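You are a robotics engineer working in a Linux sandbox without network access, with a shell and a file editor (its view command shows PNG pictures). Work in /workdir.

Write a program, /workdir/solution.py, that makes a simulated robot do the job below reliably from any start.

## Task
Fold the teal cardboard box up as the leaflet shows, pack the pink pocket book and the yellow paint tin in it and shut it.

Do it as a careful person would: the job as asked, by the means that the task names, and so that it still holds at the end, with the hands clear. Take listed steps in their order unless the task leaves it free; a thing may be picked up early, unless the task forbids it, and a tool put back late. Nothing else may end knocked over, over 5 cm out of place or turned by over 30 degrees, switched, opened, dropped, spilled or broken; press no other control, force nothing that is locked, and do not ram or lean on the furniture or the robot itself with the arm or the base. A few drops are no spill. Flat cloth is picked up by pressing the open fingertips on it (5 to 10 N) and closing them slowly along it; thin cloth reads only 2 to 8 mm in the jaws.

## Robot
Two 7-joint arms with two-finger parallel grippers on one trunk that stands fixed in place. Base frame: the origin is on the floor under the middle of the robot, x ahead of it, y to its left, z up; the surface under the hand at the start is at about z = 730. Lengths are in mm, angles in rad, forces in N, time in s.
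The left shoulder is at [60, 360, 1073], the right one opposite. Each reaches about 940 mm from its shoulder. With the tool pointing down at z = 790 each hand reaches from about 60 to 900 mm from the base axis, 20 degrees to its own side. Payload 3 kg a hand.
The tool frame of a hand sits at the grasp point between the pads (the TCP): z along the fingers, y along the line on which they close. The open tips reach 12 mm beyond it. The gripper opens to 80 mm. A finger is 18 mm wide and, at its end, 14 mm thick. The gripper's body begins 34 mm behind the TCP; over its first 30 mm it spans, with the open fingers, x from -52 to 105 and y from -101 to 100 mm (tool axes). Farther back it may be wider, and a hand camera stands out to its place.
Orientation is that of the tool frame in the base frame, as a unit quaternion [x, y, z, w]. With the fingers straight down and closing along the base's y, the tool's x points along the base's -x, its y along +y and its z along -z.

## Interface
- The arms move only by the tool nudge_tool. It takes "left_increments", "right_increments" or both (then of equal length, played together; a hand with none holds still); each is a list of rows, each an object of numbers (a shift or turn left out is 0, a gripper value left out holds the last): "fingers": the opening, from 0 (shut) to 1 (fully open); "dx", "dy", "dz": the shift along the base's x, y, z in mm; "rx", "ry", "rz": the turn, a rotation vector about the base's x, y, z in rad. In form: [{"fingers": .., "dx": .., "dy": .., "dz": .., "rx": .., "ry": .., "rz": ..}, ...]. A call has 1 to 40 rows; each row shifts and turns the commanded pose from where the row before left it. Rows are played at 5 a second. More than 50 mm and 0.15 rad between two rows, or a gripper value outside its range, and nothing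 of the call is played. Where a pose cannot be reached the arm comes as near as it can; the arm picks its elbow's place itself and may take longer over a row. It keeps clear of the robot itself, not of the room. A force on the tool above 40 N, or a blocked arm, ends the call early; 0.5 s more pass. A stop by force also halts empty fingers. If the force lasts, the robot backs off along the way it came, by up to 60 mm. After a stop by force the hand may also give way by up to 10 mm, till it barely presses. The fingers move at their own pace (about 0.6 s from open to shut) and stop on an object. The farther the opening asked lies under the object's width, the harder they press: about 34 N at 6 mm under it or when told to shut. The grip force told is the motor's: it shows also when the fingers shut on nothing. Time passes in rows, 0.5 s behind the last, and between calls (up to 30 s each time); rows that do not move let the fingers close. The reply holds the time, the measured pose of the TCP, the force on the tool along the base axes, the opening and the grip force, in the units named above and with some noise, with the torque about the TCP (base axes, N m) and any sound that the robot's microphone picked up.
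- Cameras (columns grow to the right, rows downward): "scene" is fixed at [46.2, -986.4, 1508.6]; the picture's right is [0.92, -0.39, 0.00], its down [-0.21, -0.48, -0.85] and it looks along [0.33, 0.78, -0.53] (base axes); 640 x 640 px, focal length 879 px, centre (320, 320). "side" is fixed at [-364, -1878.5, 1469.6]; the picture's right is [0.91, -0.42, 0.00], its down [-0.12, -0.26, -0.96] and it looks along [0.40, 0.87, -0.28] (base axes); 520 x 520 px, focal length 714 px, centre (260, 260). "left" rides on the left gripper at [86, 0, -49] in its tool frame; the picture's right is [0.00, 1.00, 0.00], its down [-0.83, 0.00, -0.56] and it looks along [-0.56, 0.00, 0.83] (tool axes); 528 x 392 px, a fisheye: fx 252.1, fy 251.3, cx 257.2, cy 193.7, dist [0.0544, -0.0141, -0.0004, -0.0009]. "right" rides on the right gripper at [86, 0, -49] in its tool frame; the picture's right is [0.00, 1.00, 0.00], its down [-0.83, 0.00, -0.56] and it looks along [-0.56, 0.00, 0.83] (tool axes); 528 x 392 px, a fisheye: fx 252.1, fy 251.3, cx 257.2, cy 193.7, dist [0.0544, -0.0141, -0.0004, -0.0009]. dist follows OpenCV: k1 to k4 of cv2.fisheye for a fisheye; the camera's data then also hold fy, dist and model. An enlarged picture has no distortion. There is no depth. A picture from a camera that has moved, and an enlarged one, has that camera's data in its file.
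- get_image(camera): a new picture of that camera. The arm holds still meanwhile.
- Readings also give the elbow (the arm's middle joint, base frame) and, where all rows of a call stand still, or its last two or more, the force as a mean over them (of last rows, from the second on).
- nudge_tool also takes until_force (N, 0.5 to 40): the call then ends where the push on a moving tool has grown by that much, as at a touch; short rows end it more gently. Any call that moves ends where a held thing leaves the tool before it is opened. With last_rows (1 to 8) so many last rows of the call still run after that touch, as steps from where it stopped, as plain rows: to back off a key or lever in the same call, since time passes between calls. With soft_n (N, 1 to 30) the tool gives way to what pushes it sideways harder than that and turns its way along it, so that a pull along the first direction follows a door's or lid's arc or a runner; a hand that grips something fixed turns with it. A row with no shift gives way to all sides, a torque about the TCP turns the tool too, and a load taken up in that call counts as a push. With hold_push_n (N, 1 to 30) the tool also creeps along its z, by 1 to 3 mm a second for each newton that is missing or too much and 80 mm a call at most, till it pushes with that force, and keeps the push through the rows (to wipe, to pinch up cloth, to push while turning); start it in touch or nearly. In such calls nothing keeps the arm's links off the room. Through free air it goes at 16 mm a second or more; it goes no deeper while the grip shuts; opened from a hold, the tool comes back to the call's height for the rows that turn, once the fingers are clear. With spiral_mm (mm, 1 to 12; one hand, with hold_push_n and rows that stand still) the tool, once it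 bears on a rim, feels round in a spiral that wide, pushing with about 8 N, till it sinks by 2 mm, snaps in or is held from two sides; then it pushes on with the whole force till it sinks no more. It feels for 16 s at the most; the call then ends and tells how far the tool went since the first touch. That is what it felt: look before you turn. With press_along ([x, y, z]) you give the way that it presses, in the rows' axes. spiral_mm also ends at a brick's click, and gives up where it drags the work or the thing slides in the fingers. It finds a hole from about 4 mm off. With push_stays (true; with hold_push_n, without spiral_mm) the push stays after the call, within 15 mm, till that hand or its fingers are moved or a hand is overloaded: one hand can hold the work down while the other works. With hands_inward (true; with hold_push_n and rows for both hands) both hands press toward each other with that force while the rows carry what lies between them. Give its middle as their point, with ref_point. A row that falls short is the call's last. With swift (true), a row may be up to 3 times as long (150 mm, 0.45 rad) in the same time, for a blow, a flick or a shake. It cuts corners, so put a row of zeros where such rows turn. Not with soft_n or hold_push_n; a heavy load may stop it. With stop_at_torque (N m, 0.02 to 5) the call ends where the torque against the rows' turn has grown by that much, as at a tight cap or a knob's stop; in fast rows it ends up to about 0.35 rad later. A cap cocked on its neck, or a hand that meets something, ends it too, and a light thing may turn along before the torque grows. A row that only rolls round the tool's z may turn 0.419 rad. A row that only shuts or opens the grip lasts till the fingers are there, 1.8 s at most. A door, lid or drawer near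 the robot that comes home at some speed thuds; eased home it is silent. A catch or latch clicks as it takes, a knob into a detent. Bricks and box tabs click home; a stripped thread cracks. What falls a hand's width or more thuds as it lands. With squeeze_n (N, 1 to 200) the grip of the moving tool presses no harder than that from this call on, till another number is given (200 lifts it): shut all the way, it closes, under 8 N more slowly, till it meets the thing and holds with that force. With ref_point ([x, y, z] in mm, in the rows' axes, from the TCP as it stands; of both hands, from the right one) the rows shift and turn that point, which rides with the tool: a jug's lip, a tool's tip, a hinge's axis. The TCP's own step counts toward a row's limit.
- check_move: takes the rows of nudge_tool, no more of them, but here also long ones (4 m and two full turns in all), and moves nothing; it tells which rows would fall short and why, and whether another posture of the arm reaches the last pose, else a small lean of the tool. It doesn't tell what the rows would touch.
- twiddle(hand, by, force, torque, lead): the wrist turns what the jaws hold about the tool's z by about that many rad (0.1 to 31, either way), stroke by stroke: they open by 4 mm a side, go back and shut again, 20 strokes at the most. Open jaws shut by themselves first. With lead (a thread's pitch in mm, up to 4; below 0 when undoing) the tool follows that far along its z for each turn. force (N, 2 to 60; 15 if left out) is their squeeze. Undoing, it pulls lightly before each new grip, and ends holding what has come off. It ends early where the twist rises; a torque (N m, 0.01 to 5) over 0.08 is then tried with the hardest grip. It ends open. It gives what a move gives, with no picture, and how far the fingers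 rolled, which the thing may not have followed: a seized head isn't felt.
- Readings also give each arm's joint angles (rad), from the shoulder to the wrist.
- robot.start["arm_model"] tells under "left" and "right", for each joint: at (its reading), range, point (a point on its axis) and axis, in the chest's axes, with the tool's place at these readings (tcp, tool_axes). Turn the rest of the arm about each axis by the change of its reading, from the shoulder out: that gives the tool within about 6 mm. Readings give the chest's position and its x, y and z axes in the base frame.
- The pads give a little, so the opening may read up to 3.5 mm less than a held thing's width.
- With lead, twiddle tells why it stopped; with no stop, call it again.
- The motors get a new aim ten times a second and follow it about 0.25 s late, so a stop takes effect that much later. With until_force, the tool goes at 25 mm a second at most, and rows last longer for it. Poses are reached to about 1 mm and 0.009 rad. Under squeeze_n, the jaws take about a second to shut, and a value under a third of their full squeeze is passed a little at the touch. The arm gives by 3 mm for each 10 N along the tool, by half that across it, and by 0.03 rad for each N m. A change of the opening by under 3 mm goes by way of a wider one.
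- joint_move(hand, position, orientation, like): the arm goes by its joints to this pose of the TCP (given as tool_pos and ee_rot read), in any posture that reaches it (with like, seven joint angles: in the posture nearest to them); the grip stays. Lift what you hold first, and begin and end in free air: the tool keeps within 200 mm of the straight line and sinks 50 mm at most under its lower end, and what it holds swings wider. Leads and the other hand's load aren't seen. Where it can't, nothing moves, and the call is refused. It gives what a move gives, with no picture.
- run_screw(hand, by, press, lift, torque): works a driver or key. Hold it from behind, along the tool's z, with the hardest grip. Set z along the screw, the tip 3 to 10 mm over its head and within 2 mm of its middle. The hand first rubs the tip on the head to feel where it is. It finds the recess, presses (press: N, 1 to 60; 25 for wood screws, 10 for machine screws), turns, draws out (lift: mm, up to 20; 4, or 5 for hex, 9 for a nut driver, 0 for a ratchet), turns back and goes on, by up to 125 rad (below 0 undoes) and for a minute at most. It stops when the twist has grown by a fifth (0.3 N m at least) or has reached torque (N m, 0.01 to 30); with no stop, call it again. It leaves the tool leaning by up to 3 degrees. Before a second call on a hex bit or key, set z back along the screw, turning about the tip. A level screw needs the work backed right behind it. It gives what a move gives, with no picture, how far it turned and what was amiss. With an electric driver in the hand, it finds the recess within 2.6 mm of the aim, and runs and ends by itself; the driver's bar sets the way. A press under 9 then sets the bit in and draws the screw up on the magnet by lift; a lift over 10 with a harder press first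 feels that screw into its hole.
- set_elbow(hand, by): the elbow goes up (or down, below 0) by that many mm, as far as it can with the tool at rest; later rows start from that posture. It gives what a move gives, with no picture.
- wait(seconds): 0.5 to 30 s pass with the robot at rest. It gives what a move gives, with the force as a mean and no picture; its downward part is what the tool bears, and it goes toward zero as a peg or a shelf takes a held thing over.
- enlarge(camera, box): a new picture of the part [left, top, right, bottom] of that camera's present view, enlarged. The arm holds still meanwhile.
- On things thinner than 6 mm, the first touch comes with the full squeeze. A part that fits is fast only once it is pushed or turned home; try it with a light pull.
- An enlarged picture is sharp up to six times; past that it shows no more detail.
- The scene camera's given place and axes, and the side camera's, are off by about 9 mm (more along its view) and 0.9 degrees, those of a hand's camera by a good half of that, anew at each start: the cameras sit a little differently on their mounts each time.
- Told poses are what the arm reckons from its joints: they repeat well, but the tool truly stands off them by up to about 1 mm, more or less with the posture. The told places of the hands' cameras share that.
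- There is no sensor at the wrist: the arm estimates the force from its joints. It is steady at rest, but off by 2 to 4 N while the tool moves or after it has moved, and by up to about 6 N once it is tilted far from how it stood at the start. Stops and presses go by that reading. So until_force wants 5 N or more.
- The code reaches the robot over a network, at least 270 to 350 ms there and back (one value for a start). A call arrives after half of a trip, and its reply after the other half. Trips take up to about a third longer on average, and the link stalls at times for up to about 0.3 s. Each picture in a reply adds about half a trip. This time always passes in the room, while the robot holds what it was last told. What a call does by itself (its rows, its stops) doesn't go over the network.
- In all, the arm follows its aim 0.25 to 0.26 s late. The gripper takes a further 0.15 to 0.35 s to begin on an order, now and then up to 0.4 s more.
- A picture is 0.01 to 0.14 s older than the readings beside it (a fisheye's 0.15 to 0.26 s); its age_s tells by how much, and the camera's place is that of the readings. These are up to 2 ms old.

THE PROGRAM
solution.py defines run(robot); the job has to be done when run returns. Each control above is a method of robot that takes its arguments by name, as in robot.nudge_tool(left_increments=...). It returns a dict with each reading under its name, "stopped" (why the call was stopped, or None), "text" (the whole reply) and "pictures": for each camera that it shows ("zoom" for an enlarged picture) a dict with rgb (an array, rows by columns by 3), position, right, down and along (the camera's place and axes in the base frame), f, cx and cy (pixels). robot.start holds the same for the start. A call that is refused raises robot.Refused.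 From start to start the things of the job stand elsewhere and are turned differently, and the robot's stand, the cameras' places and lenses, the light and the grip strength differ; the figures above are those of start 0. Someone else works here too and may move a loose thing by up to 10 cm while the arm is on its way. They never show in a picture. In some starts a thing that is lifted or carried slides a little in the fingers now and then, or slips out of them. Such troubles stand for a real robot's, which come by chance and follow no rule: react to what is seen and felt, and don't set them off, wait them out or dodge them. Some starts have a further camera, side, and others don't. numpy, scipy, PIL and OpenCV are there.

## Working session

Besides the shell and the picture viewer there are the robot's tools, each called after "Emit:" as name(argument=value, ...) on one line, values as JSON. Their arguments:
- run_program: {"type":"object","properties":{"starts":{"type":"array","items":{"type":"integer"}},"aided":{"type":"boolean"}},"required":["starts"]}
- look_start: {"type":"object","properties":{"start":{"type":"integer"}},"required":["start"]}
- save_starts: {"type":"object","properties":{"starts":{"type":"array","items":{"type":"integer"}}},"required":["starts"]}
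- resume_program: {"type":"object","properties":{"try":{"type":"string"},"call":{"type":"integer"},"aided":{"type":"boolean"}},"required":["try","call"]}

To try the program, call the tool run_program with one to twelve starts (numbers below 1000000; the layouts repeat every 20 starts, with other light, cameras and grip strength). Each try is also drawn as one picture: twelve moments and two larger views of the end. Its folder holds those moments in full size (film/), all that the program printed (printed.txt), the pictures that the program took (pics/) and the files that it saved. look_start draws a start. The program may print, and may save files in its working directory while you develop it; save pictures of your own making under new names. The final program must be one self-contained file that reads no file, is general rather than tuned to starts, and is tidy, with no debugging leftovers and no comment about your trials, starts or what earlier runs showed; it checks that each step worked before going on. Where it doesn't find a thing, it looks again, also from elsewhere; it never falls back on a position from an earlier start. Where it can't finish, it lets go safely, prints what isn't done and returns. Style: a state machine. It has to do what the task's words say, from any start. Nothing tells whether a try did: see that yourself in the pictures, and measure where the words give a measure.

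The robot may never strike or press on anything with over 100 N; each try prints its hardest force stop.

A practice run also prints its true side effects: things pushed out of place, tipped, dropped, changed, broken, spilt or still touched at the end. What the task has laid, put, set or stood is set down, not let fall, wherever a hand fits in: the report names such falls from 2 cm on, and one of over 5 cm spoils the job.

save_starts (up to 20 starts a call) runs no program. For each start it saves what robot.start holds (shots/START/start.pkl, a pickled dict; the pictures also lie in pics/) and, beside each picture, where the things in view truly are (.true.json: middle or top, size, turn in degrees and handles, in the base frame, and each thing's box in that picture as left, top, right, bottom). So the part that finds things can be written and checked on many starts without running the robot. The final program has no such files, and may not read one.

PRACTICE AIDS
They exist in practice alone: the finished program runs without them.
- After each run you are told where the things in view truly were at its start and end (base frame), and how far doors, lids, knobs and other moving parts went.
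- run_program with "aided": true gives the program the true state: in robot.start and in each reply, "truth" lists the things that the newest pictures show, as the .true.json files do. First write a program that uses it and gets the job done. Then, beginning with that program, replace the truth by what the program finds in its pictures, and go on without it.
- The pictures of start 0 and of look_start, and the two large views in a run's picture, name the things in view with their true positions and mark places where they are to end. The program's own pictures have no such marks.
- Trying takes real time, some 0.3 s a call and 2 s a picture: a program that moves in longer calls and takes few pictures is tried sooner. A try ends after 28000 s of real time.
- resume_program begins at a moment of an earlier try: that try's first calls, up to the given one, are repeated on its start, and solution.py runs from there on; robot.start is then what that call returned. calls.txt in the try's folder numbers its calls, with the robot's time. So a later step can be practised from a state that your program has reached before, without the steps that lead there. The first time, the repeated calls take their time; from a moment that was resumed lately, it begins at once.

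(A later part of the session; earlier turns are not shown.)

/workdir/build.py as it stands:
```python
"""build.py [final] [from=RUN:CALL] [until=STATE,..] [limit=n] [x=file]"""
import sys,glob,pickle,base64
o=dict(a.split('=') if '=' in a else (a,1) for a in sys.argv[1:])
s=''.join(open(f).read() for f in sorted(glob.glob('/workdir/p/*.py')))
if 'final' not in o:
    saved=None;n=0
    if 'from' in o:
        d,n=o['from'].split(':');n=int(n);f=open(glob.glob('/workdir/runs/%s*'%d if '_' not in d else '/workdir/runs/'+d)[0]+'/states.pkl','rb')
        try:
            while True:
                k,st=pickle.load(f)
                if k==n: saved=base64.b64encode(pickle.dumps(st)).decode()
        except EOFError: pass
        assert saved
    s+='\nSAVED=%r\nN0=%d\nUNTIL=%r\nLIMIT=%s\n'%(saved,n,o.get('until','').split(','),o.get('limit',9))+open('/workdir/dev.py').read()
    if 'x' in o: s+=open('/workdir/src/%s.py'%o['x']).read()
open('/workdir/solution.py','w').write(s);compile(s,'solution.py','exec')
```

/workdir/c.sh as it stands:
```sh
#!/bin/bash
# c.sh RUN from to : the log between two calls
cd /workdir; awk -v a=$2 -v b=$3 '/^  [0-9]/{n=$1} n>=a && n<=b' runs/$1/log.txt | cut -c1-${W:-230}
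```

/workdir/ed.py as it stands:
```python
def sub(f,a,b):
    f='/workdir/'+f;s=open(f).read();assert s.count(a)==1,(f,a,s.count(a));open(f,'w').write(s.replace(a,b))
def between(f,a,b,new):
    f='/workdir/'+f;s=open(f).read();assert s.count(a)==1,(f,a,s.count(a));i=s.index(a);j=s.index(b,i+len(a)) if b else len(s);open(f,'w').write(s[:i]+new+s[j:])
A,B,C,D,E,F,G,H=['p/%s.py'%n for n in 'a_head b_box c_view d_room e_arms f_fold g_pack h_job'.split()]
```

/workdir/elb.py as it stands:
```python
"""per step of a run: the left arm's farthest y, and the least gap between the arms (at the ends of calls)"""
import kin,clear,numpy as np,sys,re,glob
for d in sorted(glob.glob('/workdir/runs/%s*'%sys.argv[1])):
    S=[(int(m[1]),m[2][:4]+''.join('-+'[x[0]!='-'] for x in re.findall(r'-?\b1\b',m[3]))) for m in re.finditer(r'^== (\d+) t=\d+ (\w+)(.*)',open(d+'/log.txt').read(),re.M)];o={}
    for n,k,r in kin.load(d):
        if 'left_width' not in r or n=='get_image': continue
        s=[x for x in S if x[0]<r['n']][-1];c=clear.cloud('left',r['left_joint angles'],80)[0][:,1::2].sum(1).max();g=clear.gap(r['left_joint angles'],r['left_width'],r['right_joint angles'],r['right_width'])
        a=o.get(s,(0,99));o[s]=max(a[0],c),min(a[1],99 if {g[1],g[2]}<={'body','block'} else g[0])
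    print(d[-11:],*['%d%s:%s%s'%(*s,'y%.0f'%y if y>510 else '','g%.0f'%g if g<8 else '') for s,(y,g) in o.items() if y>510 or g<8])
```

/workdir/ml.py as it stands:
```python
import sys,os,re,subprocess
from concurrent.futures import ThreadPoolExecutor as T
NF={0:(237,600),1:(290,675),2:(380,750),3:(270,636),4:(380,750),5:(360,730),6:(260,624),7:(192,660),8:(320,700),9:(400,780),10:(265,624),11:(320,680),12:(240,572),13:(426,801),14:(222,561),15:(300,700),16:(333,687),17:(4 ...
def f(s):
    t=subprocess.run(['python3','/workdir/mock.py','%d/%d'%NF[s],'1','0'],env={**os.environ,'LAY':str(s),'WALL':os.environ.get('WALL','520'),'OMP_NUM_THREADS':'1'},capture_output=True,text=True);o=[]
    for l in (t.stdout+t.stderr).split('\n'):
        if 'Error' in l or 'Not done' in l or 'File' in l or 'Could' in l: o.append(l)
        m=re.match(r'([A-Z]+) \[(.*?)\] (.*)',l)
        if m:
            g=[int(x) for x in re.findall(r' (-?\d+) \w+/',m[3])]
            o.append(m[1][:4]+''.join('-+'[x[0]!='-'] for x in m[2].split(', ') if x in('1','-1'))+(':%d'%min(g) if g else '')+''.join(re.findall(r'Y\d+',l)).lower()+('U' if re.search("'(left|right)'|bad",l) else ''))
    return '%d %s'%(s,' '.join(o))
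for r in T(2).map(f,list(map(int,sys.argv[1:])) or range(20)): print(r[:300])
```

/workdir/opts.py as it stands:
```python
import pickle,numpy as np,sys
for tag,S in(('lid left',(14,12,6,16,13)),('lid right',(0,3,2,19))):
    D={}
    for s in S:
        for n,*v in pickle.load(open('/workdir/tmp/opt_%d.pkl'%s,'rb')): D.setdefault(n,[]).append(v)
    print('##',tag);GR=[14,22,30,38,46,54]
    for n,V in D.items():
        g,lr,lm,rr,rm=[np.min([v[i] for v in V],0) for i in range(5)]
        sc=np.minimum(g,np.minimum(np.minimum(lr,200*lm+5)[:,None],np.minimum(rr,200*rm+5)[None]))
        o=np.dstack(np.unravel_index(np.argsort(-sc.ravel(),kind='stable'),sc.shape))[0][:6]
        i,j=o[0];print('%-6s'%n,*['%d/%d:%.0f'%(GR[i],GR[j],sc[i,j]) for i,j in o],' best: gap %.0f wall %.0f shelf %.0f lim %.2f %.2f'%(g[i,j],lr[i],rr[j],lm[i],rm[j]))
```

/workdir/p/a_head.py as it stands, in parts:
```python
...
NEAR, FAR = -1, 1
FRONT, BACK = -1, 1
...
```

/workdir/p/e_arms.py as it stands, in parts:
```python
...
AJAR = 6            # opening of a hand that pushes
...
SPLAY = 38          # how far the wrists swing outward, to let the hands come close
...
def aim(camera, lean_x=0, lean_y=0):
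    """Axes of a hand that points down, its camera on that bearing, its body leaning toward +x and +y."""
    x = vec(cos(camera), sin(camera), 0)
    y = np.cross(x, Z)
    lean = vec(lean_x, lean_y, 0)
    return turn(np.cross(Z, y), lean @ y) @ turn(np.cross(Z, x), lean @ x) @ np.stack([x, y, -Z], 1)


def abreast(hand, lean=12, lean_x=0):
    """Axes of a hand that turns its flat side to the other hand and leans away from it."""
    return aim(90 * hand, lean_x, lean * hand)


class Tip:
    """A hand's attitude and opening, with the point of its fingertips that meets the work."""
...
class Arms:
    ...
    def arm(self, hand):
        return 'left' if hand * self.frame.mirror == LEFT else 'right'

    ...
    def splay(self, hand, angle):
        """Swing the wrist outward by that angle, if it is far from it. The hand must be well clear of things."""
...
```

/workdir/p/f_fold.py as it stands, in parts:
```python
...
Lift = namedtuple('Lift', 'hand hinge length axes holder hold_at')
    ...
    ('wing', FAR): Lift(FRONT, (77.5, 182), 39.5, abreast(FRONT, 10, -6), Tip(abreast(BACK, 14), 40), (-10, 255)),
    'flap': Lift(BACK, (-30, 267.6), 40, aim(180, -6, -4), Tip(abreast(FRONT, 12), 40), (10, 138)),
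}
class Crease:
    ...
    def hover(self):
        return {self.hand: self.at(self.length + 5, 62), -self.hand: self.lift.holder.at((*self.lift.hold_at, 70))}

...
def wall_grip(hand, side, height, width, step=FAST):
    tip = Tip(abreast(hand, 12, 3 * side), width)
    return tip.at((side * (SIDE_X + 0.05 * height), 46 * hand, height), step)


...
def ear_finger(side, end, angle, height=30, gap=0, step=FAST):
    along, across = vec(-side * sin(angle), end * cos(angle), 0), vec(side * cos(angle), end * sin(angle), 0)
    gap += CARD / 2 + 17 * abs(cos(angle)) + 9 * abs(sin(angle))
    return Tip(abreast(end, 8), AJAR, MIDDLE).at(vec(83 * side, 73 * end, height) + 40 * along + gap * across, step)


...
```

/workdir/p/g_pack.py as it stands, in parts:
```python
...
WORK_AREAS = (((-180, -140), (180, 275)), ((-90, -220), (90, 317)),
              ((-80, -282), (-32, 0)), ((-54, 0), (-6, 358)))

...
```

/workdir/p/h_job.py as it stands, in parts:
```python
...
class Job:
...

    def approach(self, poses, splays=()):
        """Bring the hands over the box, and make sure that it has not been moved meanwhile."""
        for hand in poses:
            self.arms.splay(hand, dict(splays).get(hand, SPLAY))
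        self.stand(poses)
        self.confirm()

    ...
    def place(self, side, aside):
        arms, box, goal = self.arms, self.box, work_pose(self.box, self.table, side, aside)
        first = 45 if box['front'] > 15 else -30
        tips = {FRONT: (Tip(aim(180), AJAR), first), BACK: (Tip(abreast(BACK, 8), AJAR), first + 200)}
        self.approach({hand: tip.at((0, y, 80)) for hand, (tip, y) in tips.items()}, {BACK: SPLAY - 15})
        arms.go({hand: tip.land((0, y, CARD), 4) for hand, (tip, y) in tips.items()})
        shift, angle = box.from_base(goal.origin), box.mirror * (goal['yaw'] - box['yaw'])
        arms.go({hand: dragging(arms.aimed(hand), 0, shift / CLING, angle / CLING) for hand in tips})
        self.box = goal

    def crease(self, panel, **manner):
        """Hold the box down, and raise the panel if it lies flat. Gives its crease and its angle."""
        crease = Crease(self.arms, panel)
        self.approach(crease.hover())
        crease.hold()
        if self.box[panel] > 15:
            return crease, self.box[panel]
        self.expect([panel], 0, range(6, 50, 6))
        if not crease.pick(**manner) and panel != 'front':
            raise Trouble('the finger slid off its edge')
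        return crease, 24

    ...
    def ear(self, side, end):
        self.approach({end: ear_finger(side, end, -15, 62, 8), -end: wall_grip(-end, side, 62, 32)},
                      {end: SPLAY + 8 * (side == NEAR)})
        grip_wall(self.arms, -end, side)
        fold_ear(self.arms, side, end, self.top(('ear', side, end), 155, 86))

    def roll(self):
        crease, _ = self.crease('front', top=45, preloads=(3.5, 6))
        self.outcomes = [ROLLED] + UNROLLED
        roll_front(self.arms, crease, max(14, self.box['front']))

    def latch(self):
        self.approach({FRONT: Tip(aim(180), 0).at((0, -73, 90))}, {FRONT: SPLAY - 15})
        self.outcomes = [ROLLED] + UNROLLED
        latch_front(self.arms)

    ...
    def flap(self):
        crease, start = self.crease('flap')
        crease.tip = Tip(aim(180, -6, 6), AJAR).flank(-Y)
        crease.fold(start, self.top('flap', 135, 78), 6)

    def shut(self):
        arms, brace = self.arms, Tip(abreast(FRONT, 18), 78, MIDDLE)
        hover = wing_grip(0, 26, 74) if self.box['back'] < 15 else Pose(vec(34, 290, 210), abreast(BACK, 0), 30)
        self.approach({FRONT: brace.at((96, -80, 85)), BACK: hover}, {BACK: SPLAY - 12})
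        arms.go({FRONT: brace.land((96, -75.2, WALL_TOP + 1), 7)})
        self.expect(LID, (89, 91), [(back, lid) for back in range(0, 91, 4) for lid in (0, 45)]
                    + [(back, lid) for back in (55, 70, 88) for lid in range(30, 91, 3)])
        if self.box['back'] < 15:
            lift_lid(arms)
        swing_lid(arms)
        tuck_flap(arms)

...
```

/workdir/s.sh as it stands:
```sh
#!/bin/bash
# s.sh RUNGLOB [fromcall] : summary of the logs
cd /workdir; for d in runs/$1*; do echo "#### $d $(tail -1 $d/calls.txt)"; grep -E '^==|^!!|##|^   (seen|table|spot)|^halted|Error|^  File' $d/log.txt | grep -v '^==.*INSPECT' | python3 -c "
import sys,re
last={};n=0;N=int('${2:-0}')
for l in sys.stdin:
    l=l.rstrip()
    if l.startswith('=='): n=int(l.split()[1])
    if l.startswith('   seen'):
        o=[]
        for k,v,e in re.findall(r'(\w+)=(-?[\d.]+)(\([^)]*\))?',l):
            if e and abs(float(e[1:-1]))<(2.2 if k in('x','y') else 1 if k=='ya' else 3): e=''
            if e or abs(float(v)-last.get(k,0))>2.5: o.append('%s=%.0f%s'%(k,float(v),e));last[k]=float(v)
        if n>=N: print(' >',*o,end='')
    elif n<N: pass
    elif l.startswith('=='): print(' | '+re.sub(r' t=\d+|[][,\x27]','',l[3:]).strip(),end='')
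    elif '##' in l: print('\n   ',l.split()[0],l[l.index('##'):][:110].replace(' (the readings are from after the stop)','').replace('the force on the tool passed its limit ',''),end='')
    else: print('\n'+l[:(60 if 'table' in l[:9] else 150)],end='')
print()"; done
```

View /workdir/start0/pics/000_scene.png

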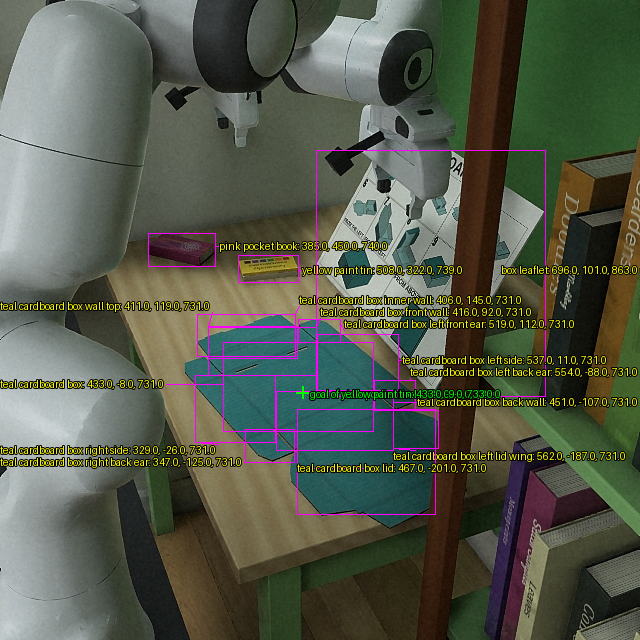

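```bash
cd /workdir && python3 - <<'E'
from ed import *
sub(H,'''    def approach(self, poses, splays=()):
        """Bring the hands over the box, and make sure that it has not been moved meanwhile."""
        for hand in poses:
            self.arms.splay(hand, dict(splays).get(hand, SPLAY))
''','''    def approach(self, poses, left=SPLAY, right=SPLAY):
        """Bring the hands over the box, splayed that far, and make sure that it has not been moved meanwhile."""
        for hand in poses:
            self.arms.splay(hand, left if self.arms.arm(hand) == 'left' else right)
''')
sub(H,"for hand, (tip, y) in tips.items()}, {BACK: SPLAY - 15})","for hand, (tip, y) in tips.items()}, 30, 34)")
sub(H,"def crease(self, panel, **manner):","def crease(self, panel, *splays, **manner):")
sub(H,"        self.approach(crease.hover())\n","        self.approach(crease.hover(), *splays)\n")
sub(H,'''        self.approach({end: ear_finger(side, end, -15, 62, 8), -end: wall_grip(-end, side, 62, 32)},
                      {end: SPLAY + 8 * (side == NEAR)})
''','''        poses = {end: ear_finger(side, end, -15, 62, 8), -end: wall_grip(-end, side, 62, 32)}
        self.approach(poses, 34 + 4 * side, 34 - 4 * side)
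''')
sub(H,"self.crease('front', top=45","self.crease('front', 30, 22, top=45")
sub(H,"(0, -73, 90))}, {FRONT: SPLAY - 15})","(0, -73, 90))}, 30, 22)")
sub(H,"self.crease('flap')","self.crease('flap', 34, 24)")
sub(H,"BACK: hover}, {BACK: SPLAY - 12})","BACK: hover}, 30, 38)")
E
python3 ml.py
```

```text
0 SHUT:-11
1 IFLAy540
2 
3 SHUT:-5
4 
5 
6 IFLAy541
7 IFLAy548
8 IFLAy529
9 
10 IFLAy545 CARRy521
11 IFLAy533
12 FLAPy527 IFLAy599
13 SLIDy520
14 FLAPy546 IFLAy607
15 
16 IFLAy530
17 
18 IFLAy573 SLIDy521
19 
```

```bash
cd /workdir && python3 - <<'E'
from ed import *
sub(F,"Lift(BACK, (-30, 267.6), 40, aim(180, -6, -4), Tip(abreast(FRONT, 12), 40), (10, 138))","Lift(BACK, (30, 267.6), 40, aim(180, 6, -4), Tip(abreast(FRONT, 12), 40), (-10, 138))")
sub(H,"Tip(aim(180, -6, 6), AJAR)","Tip(aim(180, 6, 6), AJAR)")
sub(G,"((-54, 0), (-6, 358))","((6, 0), (54, 358))")
E
python3 ml.py; export OMP_NUM_THREADS=1; for s in 14 12 6 16 13 0 3 2 19; do echo $s; done | xargs -P2 -I{} python3 opt.py {} FLAP; python3 opts.py
```

```text
0 SHUT:-11
1 
2 
3 SHUT:-5
4 
5 
6 
7 
8 
9 
10 CARRy521
11 
12 IFLAy520
13 SLIDy520
14 IFLAy531
15 
16 
17 
18 SLIDy521
19 
## lid left
FLAP   30/46:13 30/54:13 30/38:13 30/30:13 22/54:13 22/46:13  best: gap 13 wall 67 shelf 83 lim 0.26 0.40
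## lid right
FLAP   54/38:13 46/38:13 38/38:13 30/38:13 22/38:13 54/30:13  best: gap 13 wall 30 shelf 47 lim 0.52 0.34
```

```bash
cd /workdir && python3 - <<'E'
from ed import *
sub(H,"self.crease('flap', 34, 24)","self.crease('flap', 30, 38)")
E
python3 ml.py 12 14 0 18 7; python3 build.py limit=3
```

```text
12 
14 
0 SHUT:-11
18 SLIDy521
7 
```

Emit:
run_program(starts=[0,16], aided=true)

```text
start 0: the program ran to its end; ended at 801 s after 334 calls; force stops 2, the hardest at 44 N; side effects: none; picture: runs/070_start0/film.png
truly, at the start (base frame, mm): teal cardboard box middle [433.0, -8.0, 731.0], turned -170.0 degrees; pink pocket book middle [385.0, 450.0, 740.0], turned -47.0 degrees; teal cardboard box inside top [433.0, -9.0, 733.0], turned -170.0 degrees; yellow paint tin middle [508.0, 322.0, 739.0], turned 170.0 degrees; box leaflet middle [696.0, 101.0, 863.0], turned -89.0 degrees; teal cardboard box left side middle [537.0, 11.0, 731.0], turned to -0.0 degrees (shut 90.0, open 0.0); teal cardboard box left back ear middle [554.0, -88.0, 731.0], turned to 0.0 degrees (shut 90.0, open 0.0); teal cardboard box left front ear middle [519.0, 112.0, 731.0], turned to -0.0 degrees (shut 90.0, open 0.0); teal cardboard box front wall middle [416.0, 92.0, 731.0], turned to -0.0 degrees (shut 90.0, open 0.0); teal cardboard box back wall middle [451.0, -107.0, 731.0], turned to -0.0 degrees (shut 90.0, open 0.0); teal cardboard box wall top middle [411.0, 119.0, 731.0], turned to -0.0 degrees (shut 90.0, open 0.0); teal cardboard box left lid wing middle [562.0, -187.0, 731.0], turned to 0.0 degrees (shut 90.0, open 0.0); teal cardboard box inner wall middle [406.0, 145.0, 731.0], turned to 0.0 degrees (shut 90.0, open 0.0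); teal cardboard box lid middle [467.0, -201.0, 731.0], turned to 0.0 degrees (shut 90.0, open 0.0); teal cardboard box right side middle [329.0, -26.0, 731.0], turned to 0.0 degrees (shut 90.0, open 0.0); teal cardboard box right back ear middle [347.0, -125.0, 731.0], turned to 0.0 degrees (shut 90.0, open 0.0)
truly, at the end (base frame, mm): teal cardboard box middle [386.0, 39.0, 731.0], turned -180.0 degrees; pink pocket book middle [385.0, 69.0, 743.0], turned 0.0 degrees; teal cardboard box inside top [386.0, 37.0, 733.0], turned -180.0 degrees; yellow paint tin middle [384.0, -6.0, 742.0], turned 180.0 degrees; teal cardboard box wall top middle [385.0, 112.0, 780.0], turned to 88.1 degrees (shut 90.0, open 0.0); teal cardboard box left front ear middle [438.0, 112.0, 756.0], turned to 89.6 degrees (shut 90.0, open 0.0); teal cardboard box front wall middle [385.0, 116.0, 756.0], turned to 89.4 degrees (shut 90.0, open 0.0); teal cardboard box lid flap middle [385.0, 104.0, 757.0], turned to 86.1 degrees (shut 90.0, open 0.0); teal cardboard box inner wall middle [385.0, 108.0, 756.0], turned to 91.0 degrees (shut 90.0, open 0.0); teal cardboard box left lid wing middle [461.0, 34.0, 760.0], turned to 93.5 degrees (shut 90.0, open 0.0); teal cardboard box left side middle [467.0, 39.0, 756.0], turned to 89.5 degrees (shut 90.0, open 0.0); teal cardboard box left back ear middle [440.0, -35.0, 756.0], turned to 89.4 degrees (shut 90.0, open 0.0); teal cardboard box lid middle [386.0, 32.0, 778.0], turned to 93.5 degrees (shut 90.0, open 0.0); teal cardboard box back wall middle [386.0, -39.0, 756.0], turned to 87.4 degrees (shut 90.0, open 0.0); box leaflet middle [696.0, 101.0, 863.0], turned -89.0 degrees; teal cardboard box right front ear middle [333.0, 112.0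, 756.0], turned to 89.6 degrees (shut 90.0, open 0.0)
truly, parts that move: teal cardboard box left side turns from 90 (shut) to 0 (open) degrees: -0 at the start, -0 to 143.9 on the way, 89.5 at the end; teal cardboard box left back ear turns from 90 (shut) to 0 (open) degrees: 0 at the start, -17.4 to 90.1 on the way, 89.4 at the end; teal cardboard box left front ear turns from 90 (shut) to 0 (open) degrees: -0 at the start, -17 to 90.6 on the way, 89.6 at the end; teal cardboard box front wall turns from 90 (shut) to 0 (open) degrees: -0 at the start, -0 to 90.6 on the way, 89.4 at the end; teal cardboard box back wall turns from 90 (shut) to 0 (open) degrees: -0 at the start, -1.1 to 90.6 on the way, 87.4 at the end; teal cardboard box wall top turns from 90 (shut) to 0 (open) degrees: -0 at the start, -0 to 97.5 on the way, 88.1 at the end; teal cardboard box left lid wing turns from 90 (shut) to 0 (open) degrees: 0 at the start, 0 to 158.8 on the way, 93.5 at the end; teal cardboard box inner wall turns from 90 (shut) to 0 (open) degrees: 0 at the start, -1.5 to 108.9 on the way, 91 at the end

start 16: the program ran to its end; ended at 800 s after 338 calls; force stops 0; side effects: none; picture: runs/070_start16/film.png
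truly, at the start (base frame, mm): teal cardboard box middle [464.0, -48.0, 731.0], turned 3.0 degrees; pink pocket book middle [451.0, 388.0, 740.0], turned 88.0 degrees; teal cardboard box inside top [464.0, -47.0, 733.0], turned 3.0 degrees; yellow paint tin middle [569.0, 335.0, 739.0], turned -33.0 degrees; teal cardboard box right front ear middle [574.0, -145.0, 731.0], turned to -0.0 degrees (shut 90.0, open 0.0); teal cardboard box front wall middle [469.0, -149.0, 731.0], turned to -0.0 degrees (shut 90.0, open 0.0); teal cardboard box wall top middle [470.0, -176.0, 731.0], turned to -0.0 degrees (shut 90.0, open 0.0); teal cardboard box inner wall middle [472.0, -203.0, 731.0], turned to 0.0 degrees (shut 90.0, open 0.0); teal cardboard box right side middle [569.0, -43.0, 731.0], turned to -0.0 degrees (shut 90.0, open 0.0); teal cardboard box left front ear middle [364.0, -156.0, 731.0], turned to -0.0 degrees (shut 90.0, open 0.0); teal cardboard box left side middle [358.0, -54.0, 731.0], turned to -0.0 degrees (shut 90.0, open 0.0); teal cardboard box right back ear middle [564.0, 57.0, 731.0], turned to 0.0 degrees (shut 90.0, open 0.0); teal cardboard box back wall middle [459.0, 52.0, 731.0], turned to -0.0 degrees (shut 90.0, open 0.0); teal cardboard box lid flap middle [449.0, 239.0, 731.0], turned to 0.0 degrees (shut 90.0, open 0.0); box leaflet middle [810.0, -33.0, 863.0], turned -80.0 degrees; teal cardboard box lid middle [454.0, 148.0, 731.0], turned to 0.0 degrees (shut 90.0, open 0.0)
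truly, at the end (base frame, mm): teal cardboard box middle [474.0, -61.0, 731.0], turned -1.0 degrees; pink pocket book middle [477.0, -90.0, 743.0], turned -1.0 degrees; teal cardboard box inside top [474.0, -59.0, 733.0], turned -1.0 degrees; yellow paint tin middle [476.0, -17.0, 742.0], turned 0.0 degrees; teal cardboard box wall top middle [474.0, -134.0, 780.0], turned to 86.3 degrees (shut 90.0, open 0.0); teal cardboard box lid flap middle [474.0, -126.0, 757.0], turned to 86.1 degrees (shut 90.0, open 0.0); teal cardboard box front wall middle [474.0, -138.0, 756.0], turned to 89.4 degrees (shut 90.0, open 0.0); teal cardboard box inner wall middle [474.0, -130.0, 756.0], turned to 92.9 degrees (shut 90.0, open 0.0); teal cardboard box right front ear middle [526.0, -135.0, 756.0], turned to 89.6 degrees (shut 90.0, open 0.0); teal cardboard box lid middle [475.0, -54.0, 778.0], turned to 93.6 degrees (shut 90.0, open 0.0); teal cardboard box left front ear middle [421.0, -133.0, 756.0], turned to 89.6 degrees (shut 90.0, open 0.0); teal cardboard box right lid wing middle [550.0, -57.0, 760.0], turned to 94.1 degrees (shut 90.0, open 0.0); teal cardboard box right side middle [556.0, -62.0, 756.0], turned to 89.5 degrees (shut 90.0, open 0.0); teal cardboard box left lid wing middle [398.0, -55.0, 760.0], turned to 91.5 degrees (shut 90.0, open 0.0); teal cardboard box back wall middle [475.0, 17.0, 756.0], turned to 87.5 degrees (shut 90.0, open 0.0); teal cardboard box left side middle [393.0, -60.0, 756.0], turned to 89.5 degrees (shut 90.0, open 0.0)
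truly, parts that move: teal cardboard box right front ear turns from 90 (shut) to 0 (open) degrees: -0 at the start, -17.9 to 90.6 on the way, 89.6 at the end; teal cardboard box front wall turns from 90 (shut) to 0 (open) degrees: -0 at the start, -0 to 90.5 on the way, 89.4 at the end; teal cardboard box wall top turns from 90 (shut) to 0 (open) degrees: -0 at the start, -0 to 97.3 on the way, 86.3 at the end; teal cardboard box inner wall turns from 90 (shut) to 0 (open) degrees: 0 at the start, -1.5 to 107.5 on the way, 92.9 at the end; teal cardboard box right side turns from 90 (shut) to 0 (open) degrees: -0 at the start, -0 to 144.3 on the way, 89.5 at the end; teal cardboard box left front ear turns from 90 (shut) to 0 (open) degrees: -0 at the start, -18.5 to 90.6 on the way, 89.6 at the end; teal cardboard box left side turns from 90 (shut) to 0 (open) degrees: -0 at the start, -0 to 144.5 on the way, 89.5 at the end; teal cardboard box right back ear turns from 90 (shut) to 0 (open) degrees: 0 at the start, -18.2 to 90.1 on the way, 89.4 at the end
```

```bash
cd /workdir && mkdir -p bak && cp -r p bak/p070 && ./s.sh 070 && python3 elb.py 070
```

```text
#### runs/070_start0 334 801.2 s get_image
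 | 0 SURVEY > x=433 y=-9 ya=-170
   table [ 240. -312.  537.] foot 600.0 goal [382.5   3.  73 > | 12 PLACE -1 None > x=392 y=0 ya=-176 | 23 PLACE -1 None > x=385 | 32 SIDE -1 > sN=48(+7.7) | 47 SIDE 1 > sN=47(+7.1) sF=78 ya=-179 | 62 SIDE -1 > sN=85 eNf=0(+7.2) eNb=0(+7.4) | 75 SIDE 1 > eNf=0(+7.2) eNb=0(+7.4) sF=85 eFf=0(+5.0) eFb=0(+5.3) | 88 EAR 1 -1 > eNf=0(+7.2) eNb=0(+7.4) eFf=86 eFb=0(+5.3) | 99 EAR 1 1 > eNf=0(+7.2) eNb=0(+7.4) eFb=86 | 109 EAR -1 1 > eNf=0(+7.1) eNb=87 | 121 EAR -1 -1 > sN=89 eNf=85 | 132 ROLL
    147 ## stopped in row 2 (left hand): the held thing left the tool; the commanded pose is now the measured one
    150 ## stopped in row 2 (left hand): the held thing left the tool; the commanded pose is now the measured one
    152 ## stopped in row 2 (left hand): the held thing left the tool; the commanded pose is now the measured one > fr=90 to=88(+12.9) in=91(-12.8) eNf=90 sF=89 eFf=90 | 163 LATCH
    168 ## heard: click, click > y=-0(-2.2) | 173 PLACE -1 150 > y=126 | 184 WING -1
!! Could not fold a wing of the lid up: the finger slid off its edge. Looking again. > eNb=84 wN=5 eFb=82 | 198 WING -1 > wN=94 y=123 | 213 WING 1 > wF=93 | 229 FLAP > fl=78 | 245 PLACE 0 48 > y=32 | 256 FIND pocket book
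   spot [384.6 450.5 730. ] in box [   0.3 -418.8    0. ] yaw -47.9 ('err', array([-0.4,  0.5]), -0.9, 0) | 260 SLIDE pocket book | 264 FIND pocket book
   spot [384.2 408.8 730. ] in box [  -0.1 -377.2    0. ] yaw -47.0 ('err', array([ 0.2, -0.2]), -0.0, 0) | 267 CARRY pocket book
    275 ## stopped in row 18 (left hand): the force on the tool changed by as much as was asked; the commanded pose no | 277 FIND pocket book
   spot [383.4  64.9 733. ] in box [ -0.8 -33.2   3. ] yaw 0.0 ('err', array([-0.6,  0.9]), 0.0, 0) | 280 FIND paint tin
   spot [509.  323.1 730. ] in box [ 124.8 -291.5    0. ] yaw -11.3 ('err', array([1. , 1.1]), -1.3, 0) | 282 CARRY paint tin
    290 ## stopped in row 18 (left hand): the force on the tool changed by as much as was asked; the commanded pose no | 291 FIND paint tin
   spot [384.2 -10.3 733. ] in box [ 0. 42.  3.] yaw 0.0 ('err', array([0.2, 0.7]), 0.0, 0) > eNb=87 eFb=86 | 297 SHUT
    305 ## right hand out of reach, approached as far as the arm can: row 38 (row 38: the arm would meet the other arm
    306 ## right hand out of reach, approached as far as the arm can: row 4 (row 4: the arm would meet the other arm; 
    307 ## stopped in row 4 (left hand): at 41 N (the readings are from after t
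    312 ## stopped in row 7 (right hand): at 44 N (the readings are from after 
!! Could not see how far the box is folded: it is not where it was. Looking again. | 322 SURVEY > ba=89 li=91 fl=79(-7.5) eFb=86(-3.7) x=388(+2.5) y=38
   table [ 240. -312.  537.] foot 600.0 goal [382.5   3.  73
!! Could not see how far the box is folded: it is not where it was. Looking again. | 328 SURVEY > fl=79(-7.5) eFb=86(-3.7) x=388(+2.3)
   table [ 240. -312.  537.] foot 600.0 goal [382.5   3.  73
!! Could not see how far the box is folded: it is not where it was. Looking again. | 334 SURVEY
halted
#### runs/070_start16 338 799.6 s get_image
 | 0 SURVEY > x=464 y=-47 ya=3
   table [ 336. -309.  546.] foot 687.0 goal [474. -47. 730. > | 12 PLACE -1 None > x=480 | 23 SIDE -1 > sN=46 | 39 PLACE 1 None > x=473 | 50 SIDE 1 > sF=78 | 67 SIDE -1 > sN=87 eNf=0(+6.6) eNb=0(+7.0) | 80 SIDE 1 > eNf=0(+6.6) eNb=0(+7.0) sF=85 eFf=0(+5.7) eFb=0(+6.0) | 93 EAR 1 -1 > eNf=0(+6.6) eNb=0(+7.0) eFf=86 eFb=0(+6.0) x=475 y=-45 | 104 EAR 1 1 > eNf=0(+6.6) eNb=0(+6.9) eFb=96(+11.7) | 114 EAR -1 1 > eNf=0(+6.5) eNb=86 eFb=96(+11.7) | 126 EAR -1 -1 > eNf=85 eFb=96(+11.9) | 136 ROLL > fr=90 to=88(+11.1) in=91(-11.1) eNf=90 sF=89 eFf=90 eFb=94(+10.2) | 163 LATCH
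    168 ## heard: click, click > eFb=90(+5.7) | 173 PLACE -1 150 > eFb=84 x=481 y=-157 | 184 WING -1
!! Could not fold a wing of the lid up: the finger slid off its edge. Looking again. > ya=0 | 198 WING -1
!! Could not fold a wing of the lid up: the finger slid off its edge. Looking again. > | 210 WING -1 > wN=95 | 225 PLACE 1 150 > x=470 y=-162 | 236 WING 1 > wF=95 | 253 FLAP > fl=79 | 269 PLACE 0 48 > x=474 y=-56 | 281 FIND pocket book
   spot [451.1 387.  730. ] in box [-25.8 442.9   0. ] yaw 89.1 ('err', array([ 0.1, -1. ]), 0.7, 0) | 285 CARRY pocket book
    293 ## stopped in row 18 (left hand): the force on the tool changed by as much as was asked; the commanded pose no | 295 FIND pocket book
   spot [475.5 -87.3 733. ] in box [  1.9 -31.2   3. ] yaw 0.4 ('err', array([ 0.5, -0.3]), 1.0, 0) | 298 FIND paint tin
   spot [570.6 336.  730. ] in box [ 94.  392.8   0. ] yaw -33.1 ('err', array([1.6, 1. ]), -0.5, 0) | 300 CARRY paint tin
    308 ## stopped in row 18 (left hand): the force on the tool changed by as much as was asked; the commanded pose no | 309 FIND paint tin
   spot [473.9 -14.5 733. ] in box [-0.3 41.5  3. ] yaw 0.4 ('err', array([-0.1,  0.5]), 0.0, 0) > | 315 SHUT > ba=89 li=88(-5.7) fl=80(-6.3) eNb=85(-4.4) eFb=86(-3.3) y=-58(+2.4)
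!! The box is folded, packed and shut.
/070_start0 158INSP:y513 297SHUT:g6
070_start16
```

View /workdir/runs/070_start16/film.png

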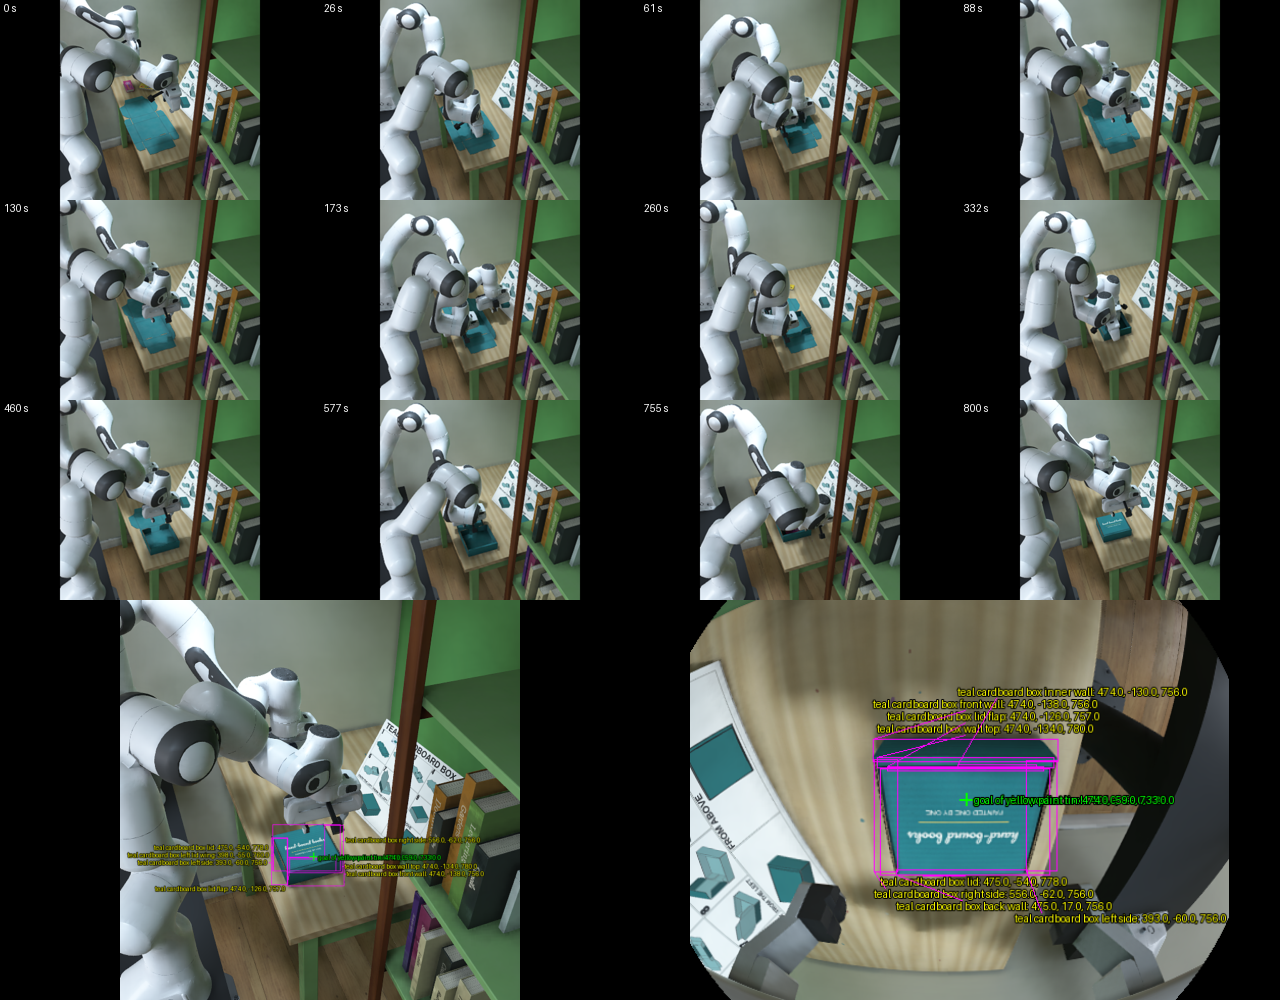

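```bash
cd /workdir && W=170 ./c.sh 070_start16 184 252; W=170 ./c.sh 070_start0 184 210
```

```text
  185 JM left [-0.6 0.2 1. 2.5 -0.2 0.6 -0.9] dq 0.03 t415 |
  186 JM right [-0.6 0.2 1. 2.5 -0.2 0.6 -0.9] dq 0.03 t416 |
  187 f[55 146 83] e[0.1 0.2 -0.9] F[0 0 1] w20 b[-138 231 78] e[-0.4 0.3 0.3] F[1 2 -1] w6 |
    fit 3 share 0.79 moved 0.8 (0.1s)
  190 f[56 146 16] e[0.5 0.1 10.6] F[-8 -5 27] w20 |
  191 f[56 146 16] e[0.6 0.2 10.6] F[-8 -4 26] w20 b[-138 231 16] e[-0.4 0.5 2.3] F[2 0 6] w6 |
  192 f[56 146 16] e[1.3 0.6 10.8] F[-6 -5 25] w20 b[-131 231 16] e[-3.8 0.2 0.4] F[-6 3 3] w4 |
  193 f[58 146 16] e[2.8 0.7 10.7] F[-3 -2 24] w20 b[-115 231 42] e[-0.4 -0.2 -0.3] F[0 2 -1] w6 |
  194 f[58 146 16] e[2.8 0.7 10.7] F[-3 -3 24] w20 b[-137 230 30] e[-0.6 -0.4 0.5] F[3 1 0] w6 |
!! Could not fold a wing of the lid up: the finger slid off its edge. Looking again.
== 194 t=432 INSPECT 
  195 f[534 -11 80] e[-0.4 0.2 0.3] F[1 0 -1] w20 b[342 71 80] e[-0.5 -0.5 -0.4] F[1 1 -1] w6 |
  196 f[490 -150 170] e[0.2 0. -0.3] F[0 1 0] w80 b[489 148 170] e[-1.2 -1.6 -0.1] F[1 2 0] w80 |
    fit 6 share 0.87 moved 2.3 (0.1s)
    fit 6 share 0.87 moved 0.2 (0.1s)
   seen fr=89.5 to=88.0(+1.7) in=91.0(-1.9) sN=89.0 eNf=89.5 eNb=84.8 wN=-1.1 sF=89.0 eFf=89.5 eFb=83.7 x=481.4(+1.0) y=-156.8(+1.1) ya=0.3 elb 354.0 -354.0
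== 198 t=437 WING [-1]
  199 f[54 145 83] e[-0.6 -0.3 -0.6] F[-1 0 0] w20 b[-138 231 76] e[-0.3 0.1 -1.2] F[1 1 0] w5 |
    fit 3 share 0.73 moved 0.7 (0.1s)
  202 f[55 146 16] e[-0.2 0.6 10.7] F[-7 -3 26] w20 |
  203 f[55 146 16] e[-0.1 0.6 10.7] F[-9 -5 26] w20 b[-138 230 16] e[-0.3 -0.4 2.3] F[0 3 8] w5 |
  204 f[55 146 16] e[-0.1 0.7 10.7] F[-8 -6 26] w20 b[-131 231 16] e[-4.2 -0.3 0.1] F[-8 4 6] w4 |
  205 f[57 146 16] e[1.9 0.7 10.7] F[-4 -1 26] w20 b[-116 231 42] e[-0.8 -0.2 -0.7] F[0 1 -1] w5 | y=-157 ya=-0
  206 f[57 146 16] e[1.9 0.7 10.7] F[-4 -2 27] w20 b[-138 231 29] e[-1.1 -0.3 -0.3] F[1 3 -1] w5 |
!! Could not fold a wing of the lid up: the finger slid off its edge. Looking again.
== 206 t=456 INSPECT 
  207 f[536 -11 80] e[-0. -0.2 -0.3] F[-1 0 0] w20 b[343 73 79] e[-0.6 -0.4 -0.7] F[0 -1 0] w5 | y=-158
  208 f[490 -150 170] e[-0.4 0.4 -0.3] F[0 1 0] w80 b[490 150 170] e[-0.1 -0.5 0. ] F[-1 2 0] w80 |
    fit 6 share 0.86 moved 2.4 (0.1s)
    fit 6 share 0.85 moved 0.2 (0.1s)
   seen fr=89.5 to=88.0(+1.7) in=91.0(-1.9) sN=89.0 eNf=89.5 eNb=84.7 wN=-0.6 sF=89.0 eFf=89.5 eFb=83.7 x=481.3(+0.9) y=-156.8(+1.1) ya=-0.2 elb 357.0 -354.0
== 210 t=460 WING [-1]
  211 f[55 146 83] e[-0.1 -0. -0.8] F[0 0 1] w20 b[-139 230 77] e[-1.3 -1. -0.6] F[0 2 -1] w6 |
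    fit 3 share 0.76 moved 0.8 (0.1s)
  214 f[55 145 16] e[0.4 -0.1 10.5] F[-5 -4 27] w20 |
  215 f[55 146 16] e[0.4 -0. 10.5] F[-5 -4 28] w20 b[-138 230 15] e[-0.5 -0.9 2.2] F[0 3 8] w5 |
  216 f[55 146 16] e[0.5 -0. 10.5] F[-4 -3 27] w20 b[-131 231 16] e[-4.1 -0.1 0.4] F[-8 5 5] w4 |
  217 f[57 146 16] e[2.4 0.5 10.6] F[-2 -3 25] w20 b[-119 232 41] e[-4.2 0.8 -1.7] F[-8 5 0] w4 | y=-156 wN=37
  218 f[57 146 16] e[2.4 0.5 10.6] F[-1 -3 24] w20 b[-137 230 29] e[-0.8 -0.8 -0.4] F[-1 2 -1] w6 | wN=14
  219 f[57 146 16] e[2.5 0.6 10.6] F[0 -2 23] w20 b[-64 231 29] e[0.4 -0.4 1.3] F[3 2 5] w6 | wN=157
  220 f[57 146 16] e[2.5 0.6 10.6] F[-1 -1 24] w20 |
  221 f[57 146 16] e[2.5 0.6 10.6] F[-1 -2 23] w20 b[-117 230 68] e[-1.3 -0.5 -0.8] F[0 4 1] w6 | wN=93
== 221 t=494 INSPECT 
  222 f[537 -12 79] e[-0. -0.4 -0.7] F[0 0 0] w20 b[366 74 80] e[-0.8 -0.1 -1.4] F[2 2 0] w6 | x=479
  223 f[490 -150 170] e[-0.5 0. -0.3] F[0 0 1] w80 b[490 150 169] e[-0.3 0.1 -1.1] F[1 2 -1] w80 |
    fit 6 share 0.81 moved 3.4 (0.2s)
    fit 6 share 0.81 moved 1.0 (0.2s)
   seen fr=89.5 to=88.0(+1.7) in=91.0(-1.9) sN=89.0 eNf=89.5 eNb=84.6 wN=94.6 sF=89.0 eFf=89.5 eFb=84.0 x=480.4(+1.1) y=-155.5(+1.1) ya=-0.8 elb 354.0 -355.0
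== 225 t=498 PLACE [1, 150]
  226 JM right [-0.3 0.1 0.8 2.5 -0.2 0.6 -1. ] dq 0.02 t501 |
  227 JM left [0. 0.1 0.4 2.5 -0.1 0.6 -1.1] dq 0.01 t504 |
  228 f[0 45 92] e[0.2 0.3 -0.2] F[0 0 1] w6 b[0 238 93] e[-0.1 -0.4 0.1] F[0 2 -1] w6 |
    fit 3 share 0.53 moved 2.6 (0.1s)
  231 f[0 45 15] e[0.1 -0.2 3.9] F[-2 -2 11] w6 b[0 239 16] e[0.3 0.1 4.1] F[-2 3 9] w6 | z=0
  232 f[-11 38 15] e[1.8 0.1 3.9] F[3 -1 9] w6 b[-13 232 16] e[2.2 0.7 4.2] F[5 6 8] w6 | x=469 y=-163
== 232 t=514 INSPECT 
  233 f[468 -118 80] e[-0.4 -0.7 -0.4] F[1 1 -1] w6 b[467 76 81] e[-0.7 0.2 0.7] F[0 2 -2] w6 |
  234 f[490 -150 169] e[0.5 -0.2 -0.8] F[-1 -1 -1] w80 b[490 150 170] e[-0.1 -0.3 -0.1] F[0 1 1] w80 |
    fit 6 share 0.84 moved 1.1 (0.1s)
    fit 6 share 0.83 moved 0.5 (0.1s)
   seen fr=89.5 to=88.0(+1.7) in=91.0(-1.9) sN=89.0 eNf=89.5 eNb=84.8 wN=95.1(+1.9) sF=89.0 eFf=89.5 eFb=84.5 x=469.5(+0.9) y=-162.1(+1.5) ya=-0.0 elb 324.0 -335.0
== 236 t=519 WING [1]
  237 JM right [-0.6 0.2 1. 2.5 -0.2 0.6 -0.9] dq 0.04 t522 |
  238 JM left [-0.6 0.2 1. 2.5 -0.2 0.6 -0.9] dq 0.03 t524 |
  239 f[137 188 76] e[-0.2 -0.1 -0.8] F[0 1 1] w7 b[-10 250 84] e[-0.2 -0.4 -0.1] F[1 2 -1] w40 |
    fit 3 share 0.71 moved 1.3 (0.1s)
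  242 b[-9 250 17] e[1.1 -0.1 11. ] F[-6 5 30] w40 | y=-164 z=1
  243 f[137 188 16] e[-0.2 0. 2.5] F[1 -1 4] w7 b[-9 250 17] e[1.2 -0.2 11. ] F[-6 5 29] w40 |
  244 f[130 187 16] e[3.2 -0.6 1.7] F[9 1 2] w5 b[-9 250 17] e[1.3 -0.2 11. ] F[-6 5 29] w40 |
  245 f[118 186 44] e[4.1 -1.6 2.2] F[9 0 3] w5 b[-9 249 17] e[1.1 -0.6 10.9] F[-7 4 30] w40 | x=467 wF=46
  246 f[134 188 30] e[-0.9 -0.3 0.7] F[-1 1 0] w7 b[-9 249 17] e[1.1 -0.6 10.9] F[-7 4 30] w40 | wF=21
  247 f[64 188 29] e[0.8 0.1 1.7] F[3 1 4] w6 b[-9 249 17] e[1. -0.5 10.8] F[-6 4 30] w40 | wF=158
  248 b[-9 249 17] e[1.1 -0.5 10.9] F[-4 5 30] w40 | wF=160
  249 f[114 188 68] e[-0.2 -0.3 -0.9] F[0 1 -2] w7 b[-9 249 17] e[1.2 -0.6 10.9] F[-4 4 29] w40 | wF=94
== 249 t=556 INSPECT 
  250 f[584 26 80] e[0.3 0.3 -0.6] F[0 0 0] w7 b[460 88 80] e[0.2 0. 0.4] F[1 3 -1] w40 | z=0
  251 f[491 -150 169] e[0.7 -0.2 -0.6] F[0 0 1] w80 b[490 149 170] e[0.1 -0.6 0.5] F[0 2 0] w80 |
    fit 7 share 0.78 moved 2.6 (0.2s)
    fit 7 share 0.77 moved 0.8 (0.2s)
   seen fr=89.5 to=88.0(+1.8) in=91.0(-1.9) sN=89.0 eNf=89.5 eNb=84.5 wN=95.4(+2.2) sF=89.0 eFf=89.5 eFb=84.6 wF=94.8 x=467.9(+1.1) y=-163.2(+1.3) ya=-0.4 elb 353.0 -353.
== 253 t=560 FLAP 
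  185 JM right [-0.6 0.2 1. 2.5 -0.2 0.6 -0.9] dq 0.03 t420 |
  186 JM left [-0.5 0.2 1. 2.5 -0.2 0.6 -0.9] dq 0.05 t422 |
  187 f[55 145 83] e[0. -0.2 -0.5] F[1 -3 1] w20 b[-138 231 77] e[-0.5 0.5 -0.2] F[0 1 1] w5 |
    fit 3 share 0.64 moved 1.5 (0.1s)
  190 f[55 146 16] e[-0.1 0.3 10.4] F[-5 -7 28] w20 | z=1
  191 f[55 146 16] e[-0.1 0.4 10.4] F[-6 -8 31] w20 b[-138 231 16] e[-0.6 -0.2 2.3] F[-1 0 8] w5 |
  192 f[55 146 16] e[0.2 0.5 10.4] F[-5 -7 30] w20 b[-131 231 16] e[-3.6 0.3 0.1] F[-8 3 7] w4 |
  193 f[57 147 16] e[1.8 1.2 10.2] F[-1 -4 27] w20 b[-115 231 42] e[-0.5 -0.3 -0.5] F[-1 1 0] w5 | y=126 ya=-180 wN=5
  194 f[57 147 16] e[1.8 1.2 10.2] F[-1 -5 28] w20 b[-136 231 29] e[-0.4 -0. -0.6] F[1 1 1] w5 |
!! Could not fold a wing of the lid up: the finger slid off its edge. Looking again.
== 194 t=439 INSPECT 
  195 f[247 -103 80] e[-0.5 -0.1 -0.4] F[-1 0 0] w5 b[440 -20 80] e[-0.3 0. 0.3] F[2 3 0] w20 | ya=180
  196 f[490 -150 170] e[-0.2 0.2 -0.2] F[-2 -1 0] w80 b[490 150 170] e[-0.2 -0.4 0.3] F[0 1 0] w80 |
    fit 6 share 0.76 moved 4.5 (0.2s)
    fit 6 share 0.75 moved 0.6 (0.1s)
   seen fr=89.5 to=88.0 in=91.0 sN=89.0 eNf=89.5 eNb=84.0 wN=4.7 sF=89.0 eFf=89.5 eFb=82.5(-1.5) x=386.8 y=125.5 ya=-180.3 elb 352.0 -353.0
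== 198 t=443 WING [-1]
  199 f[55 146 83] e[-0.3 0.1 -0.5] F[2 0 0] w20 b[-137 231 77] e[-0.2 0.1 -0.1] F[-1 1 0] w6 |
    fit 3 share 0.58 moved 1.9 (0.1s)
  202 f[56 146 16] e[0.5 0.3 10.3] F[-3 -9 29] w20 |
  203 f[56 146 16] e[0.5 0.4 10.3] F[-3 -8 27] w20 b[-137 230 15] e[-0. -0.6 2.2] F[-1 1 11] w6 |
  204 f[56 146 16] e[0.6 0.4 10.4] F[-2 -7 28] w20 b[-131 231 16] e[-4.1 -0.2 0.3] F[-10 2 6] w4 |
  205 f[57 147 16] e[1.7 1. 10.5] F[0 -7 27] w20 b[-119 231 41] e[-3.5 0.4 -1.5] F[-9 2 1] w4 | y=124 ya=-179 wN=41
  206 f[57 147 16] e[1.7 1. 10.5] F[-1 -7 27] w20 b[-137 230 29] e[-0.2 -0.4 0. ] F[2 1 0] w6 | wN=17
  207 f[57 147 16] e[1.8 1.2 10.5] F[-1 -6 24] w20 b[-64 230 29] e[0.5 -1.1 1.9] F[1 0 7] w6 | x=386 wN=156
  208 f[57 147 16] e[1.8 1.2 10.5] F[-2 -5 25] w20 | wN=158
  209 f[57 147 16] e[1.9 1.3 10.5] F[0 -4 26] w20 b[-117 230 69] e[-1.2 -0.4 0. ] F[-1 0 0] w6 | wN=93
== 209 t=477 INSPECT 
  210 f[270 -105 80] e[-0.5 -0.1 -1.4] F[0 -1 -1] w6 b[441 -20 79] e[0. 0.8 -0.7] F[1 1 0] w20 |
```

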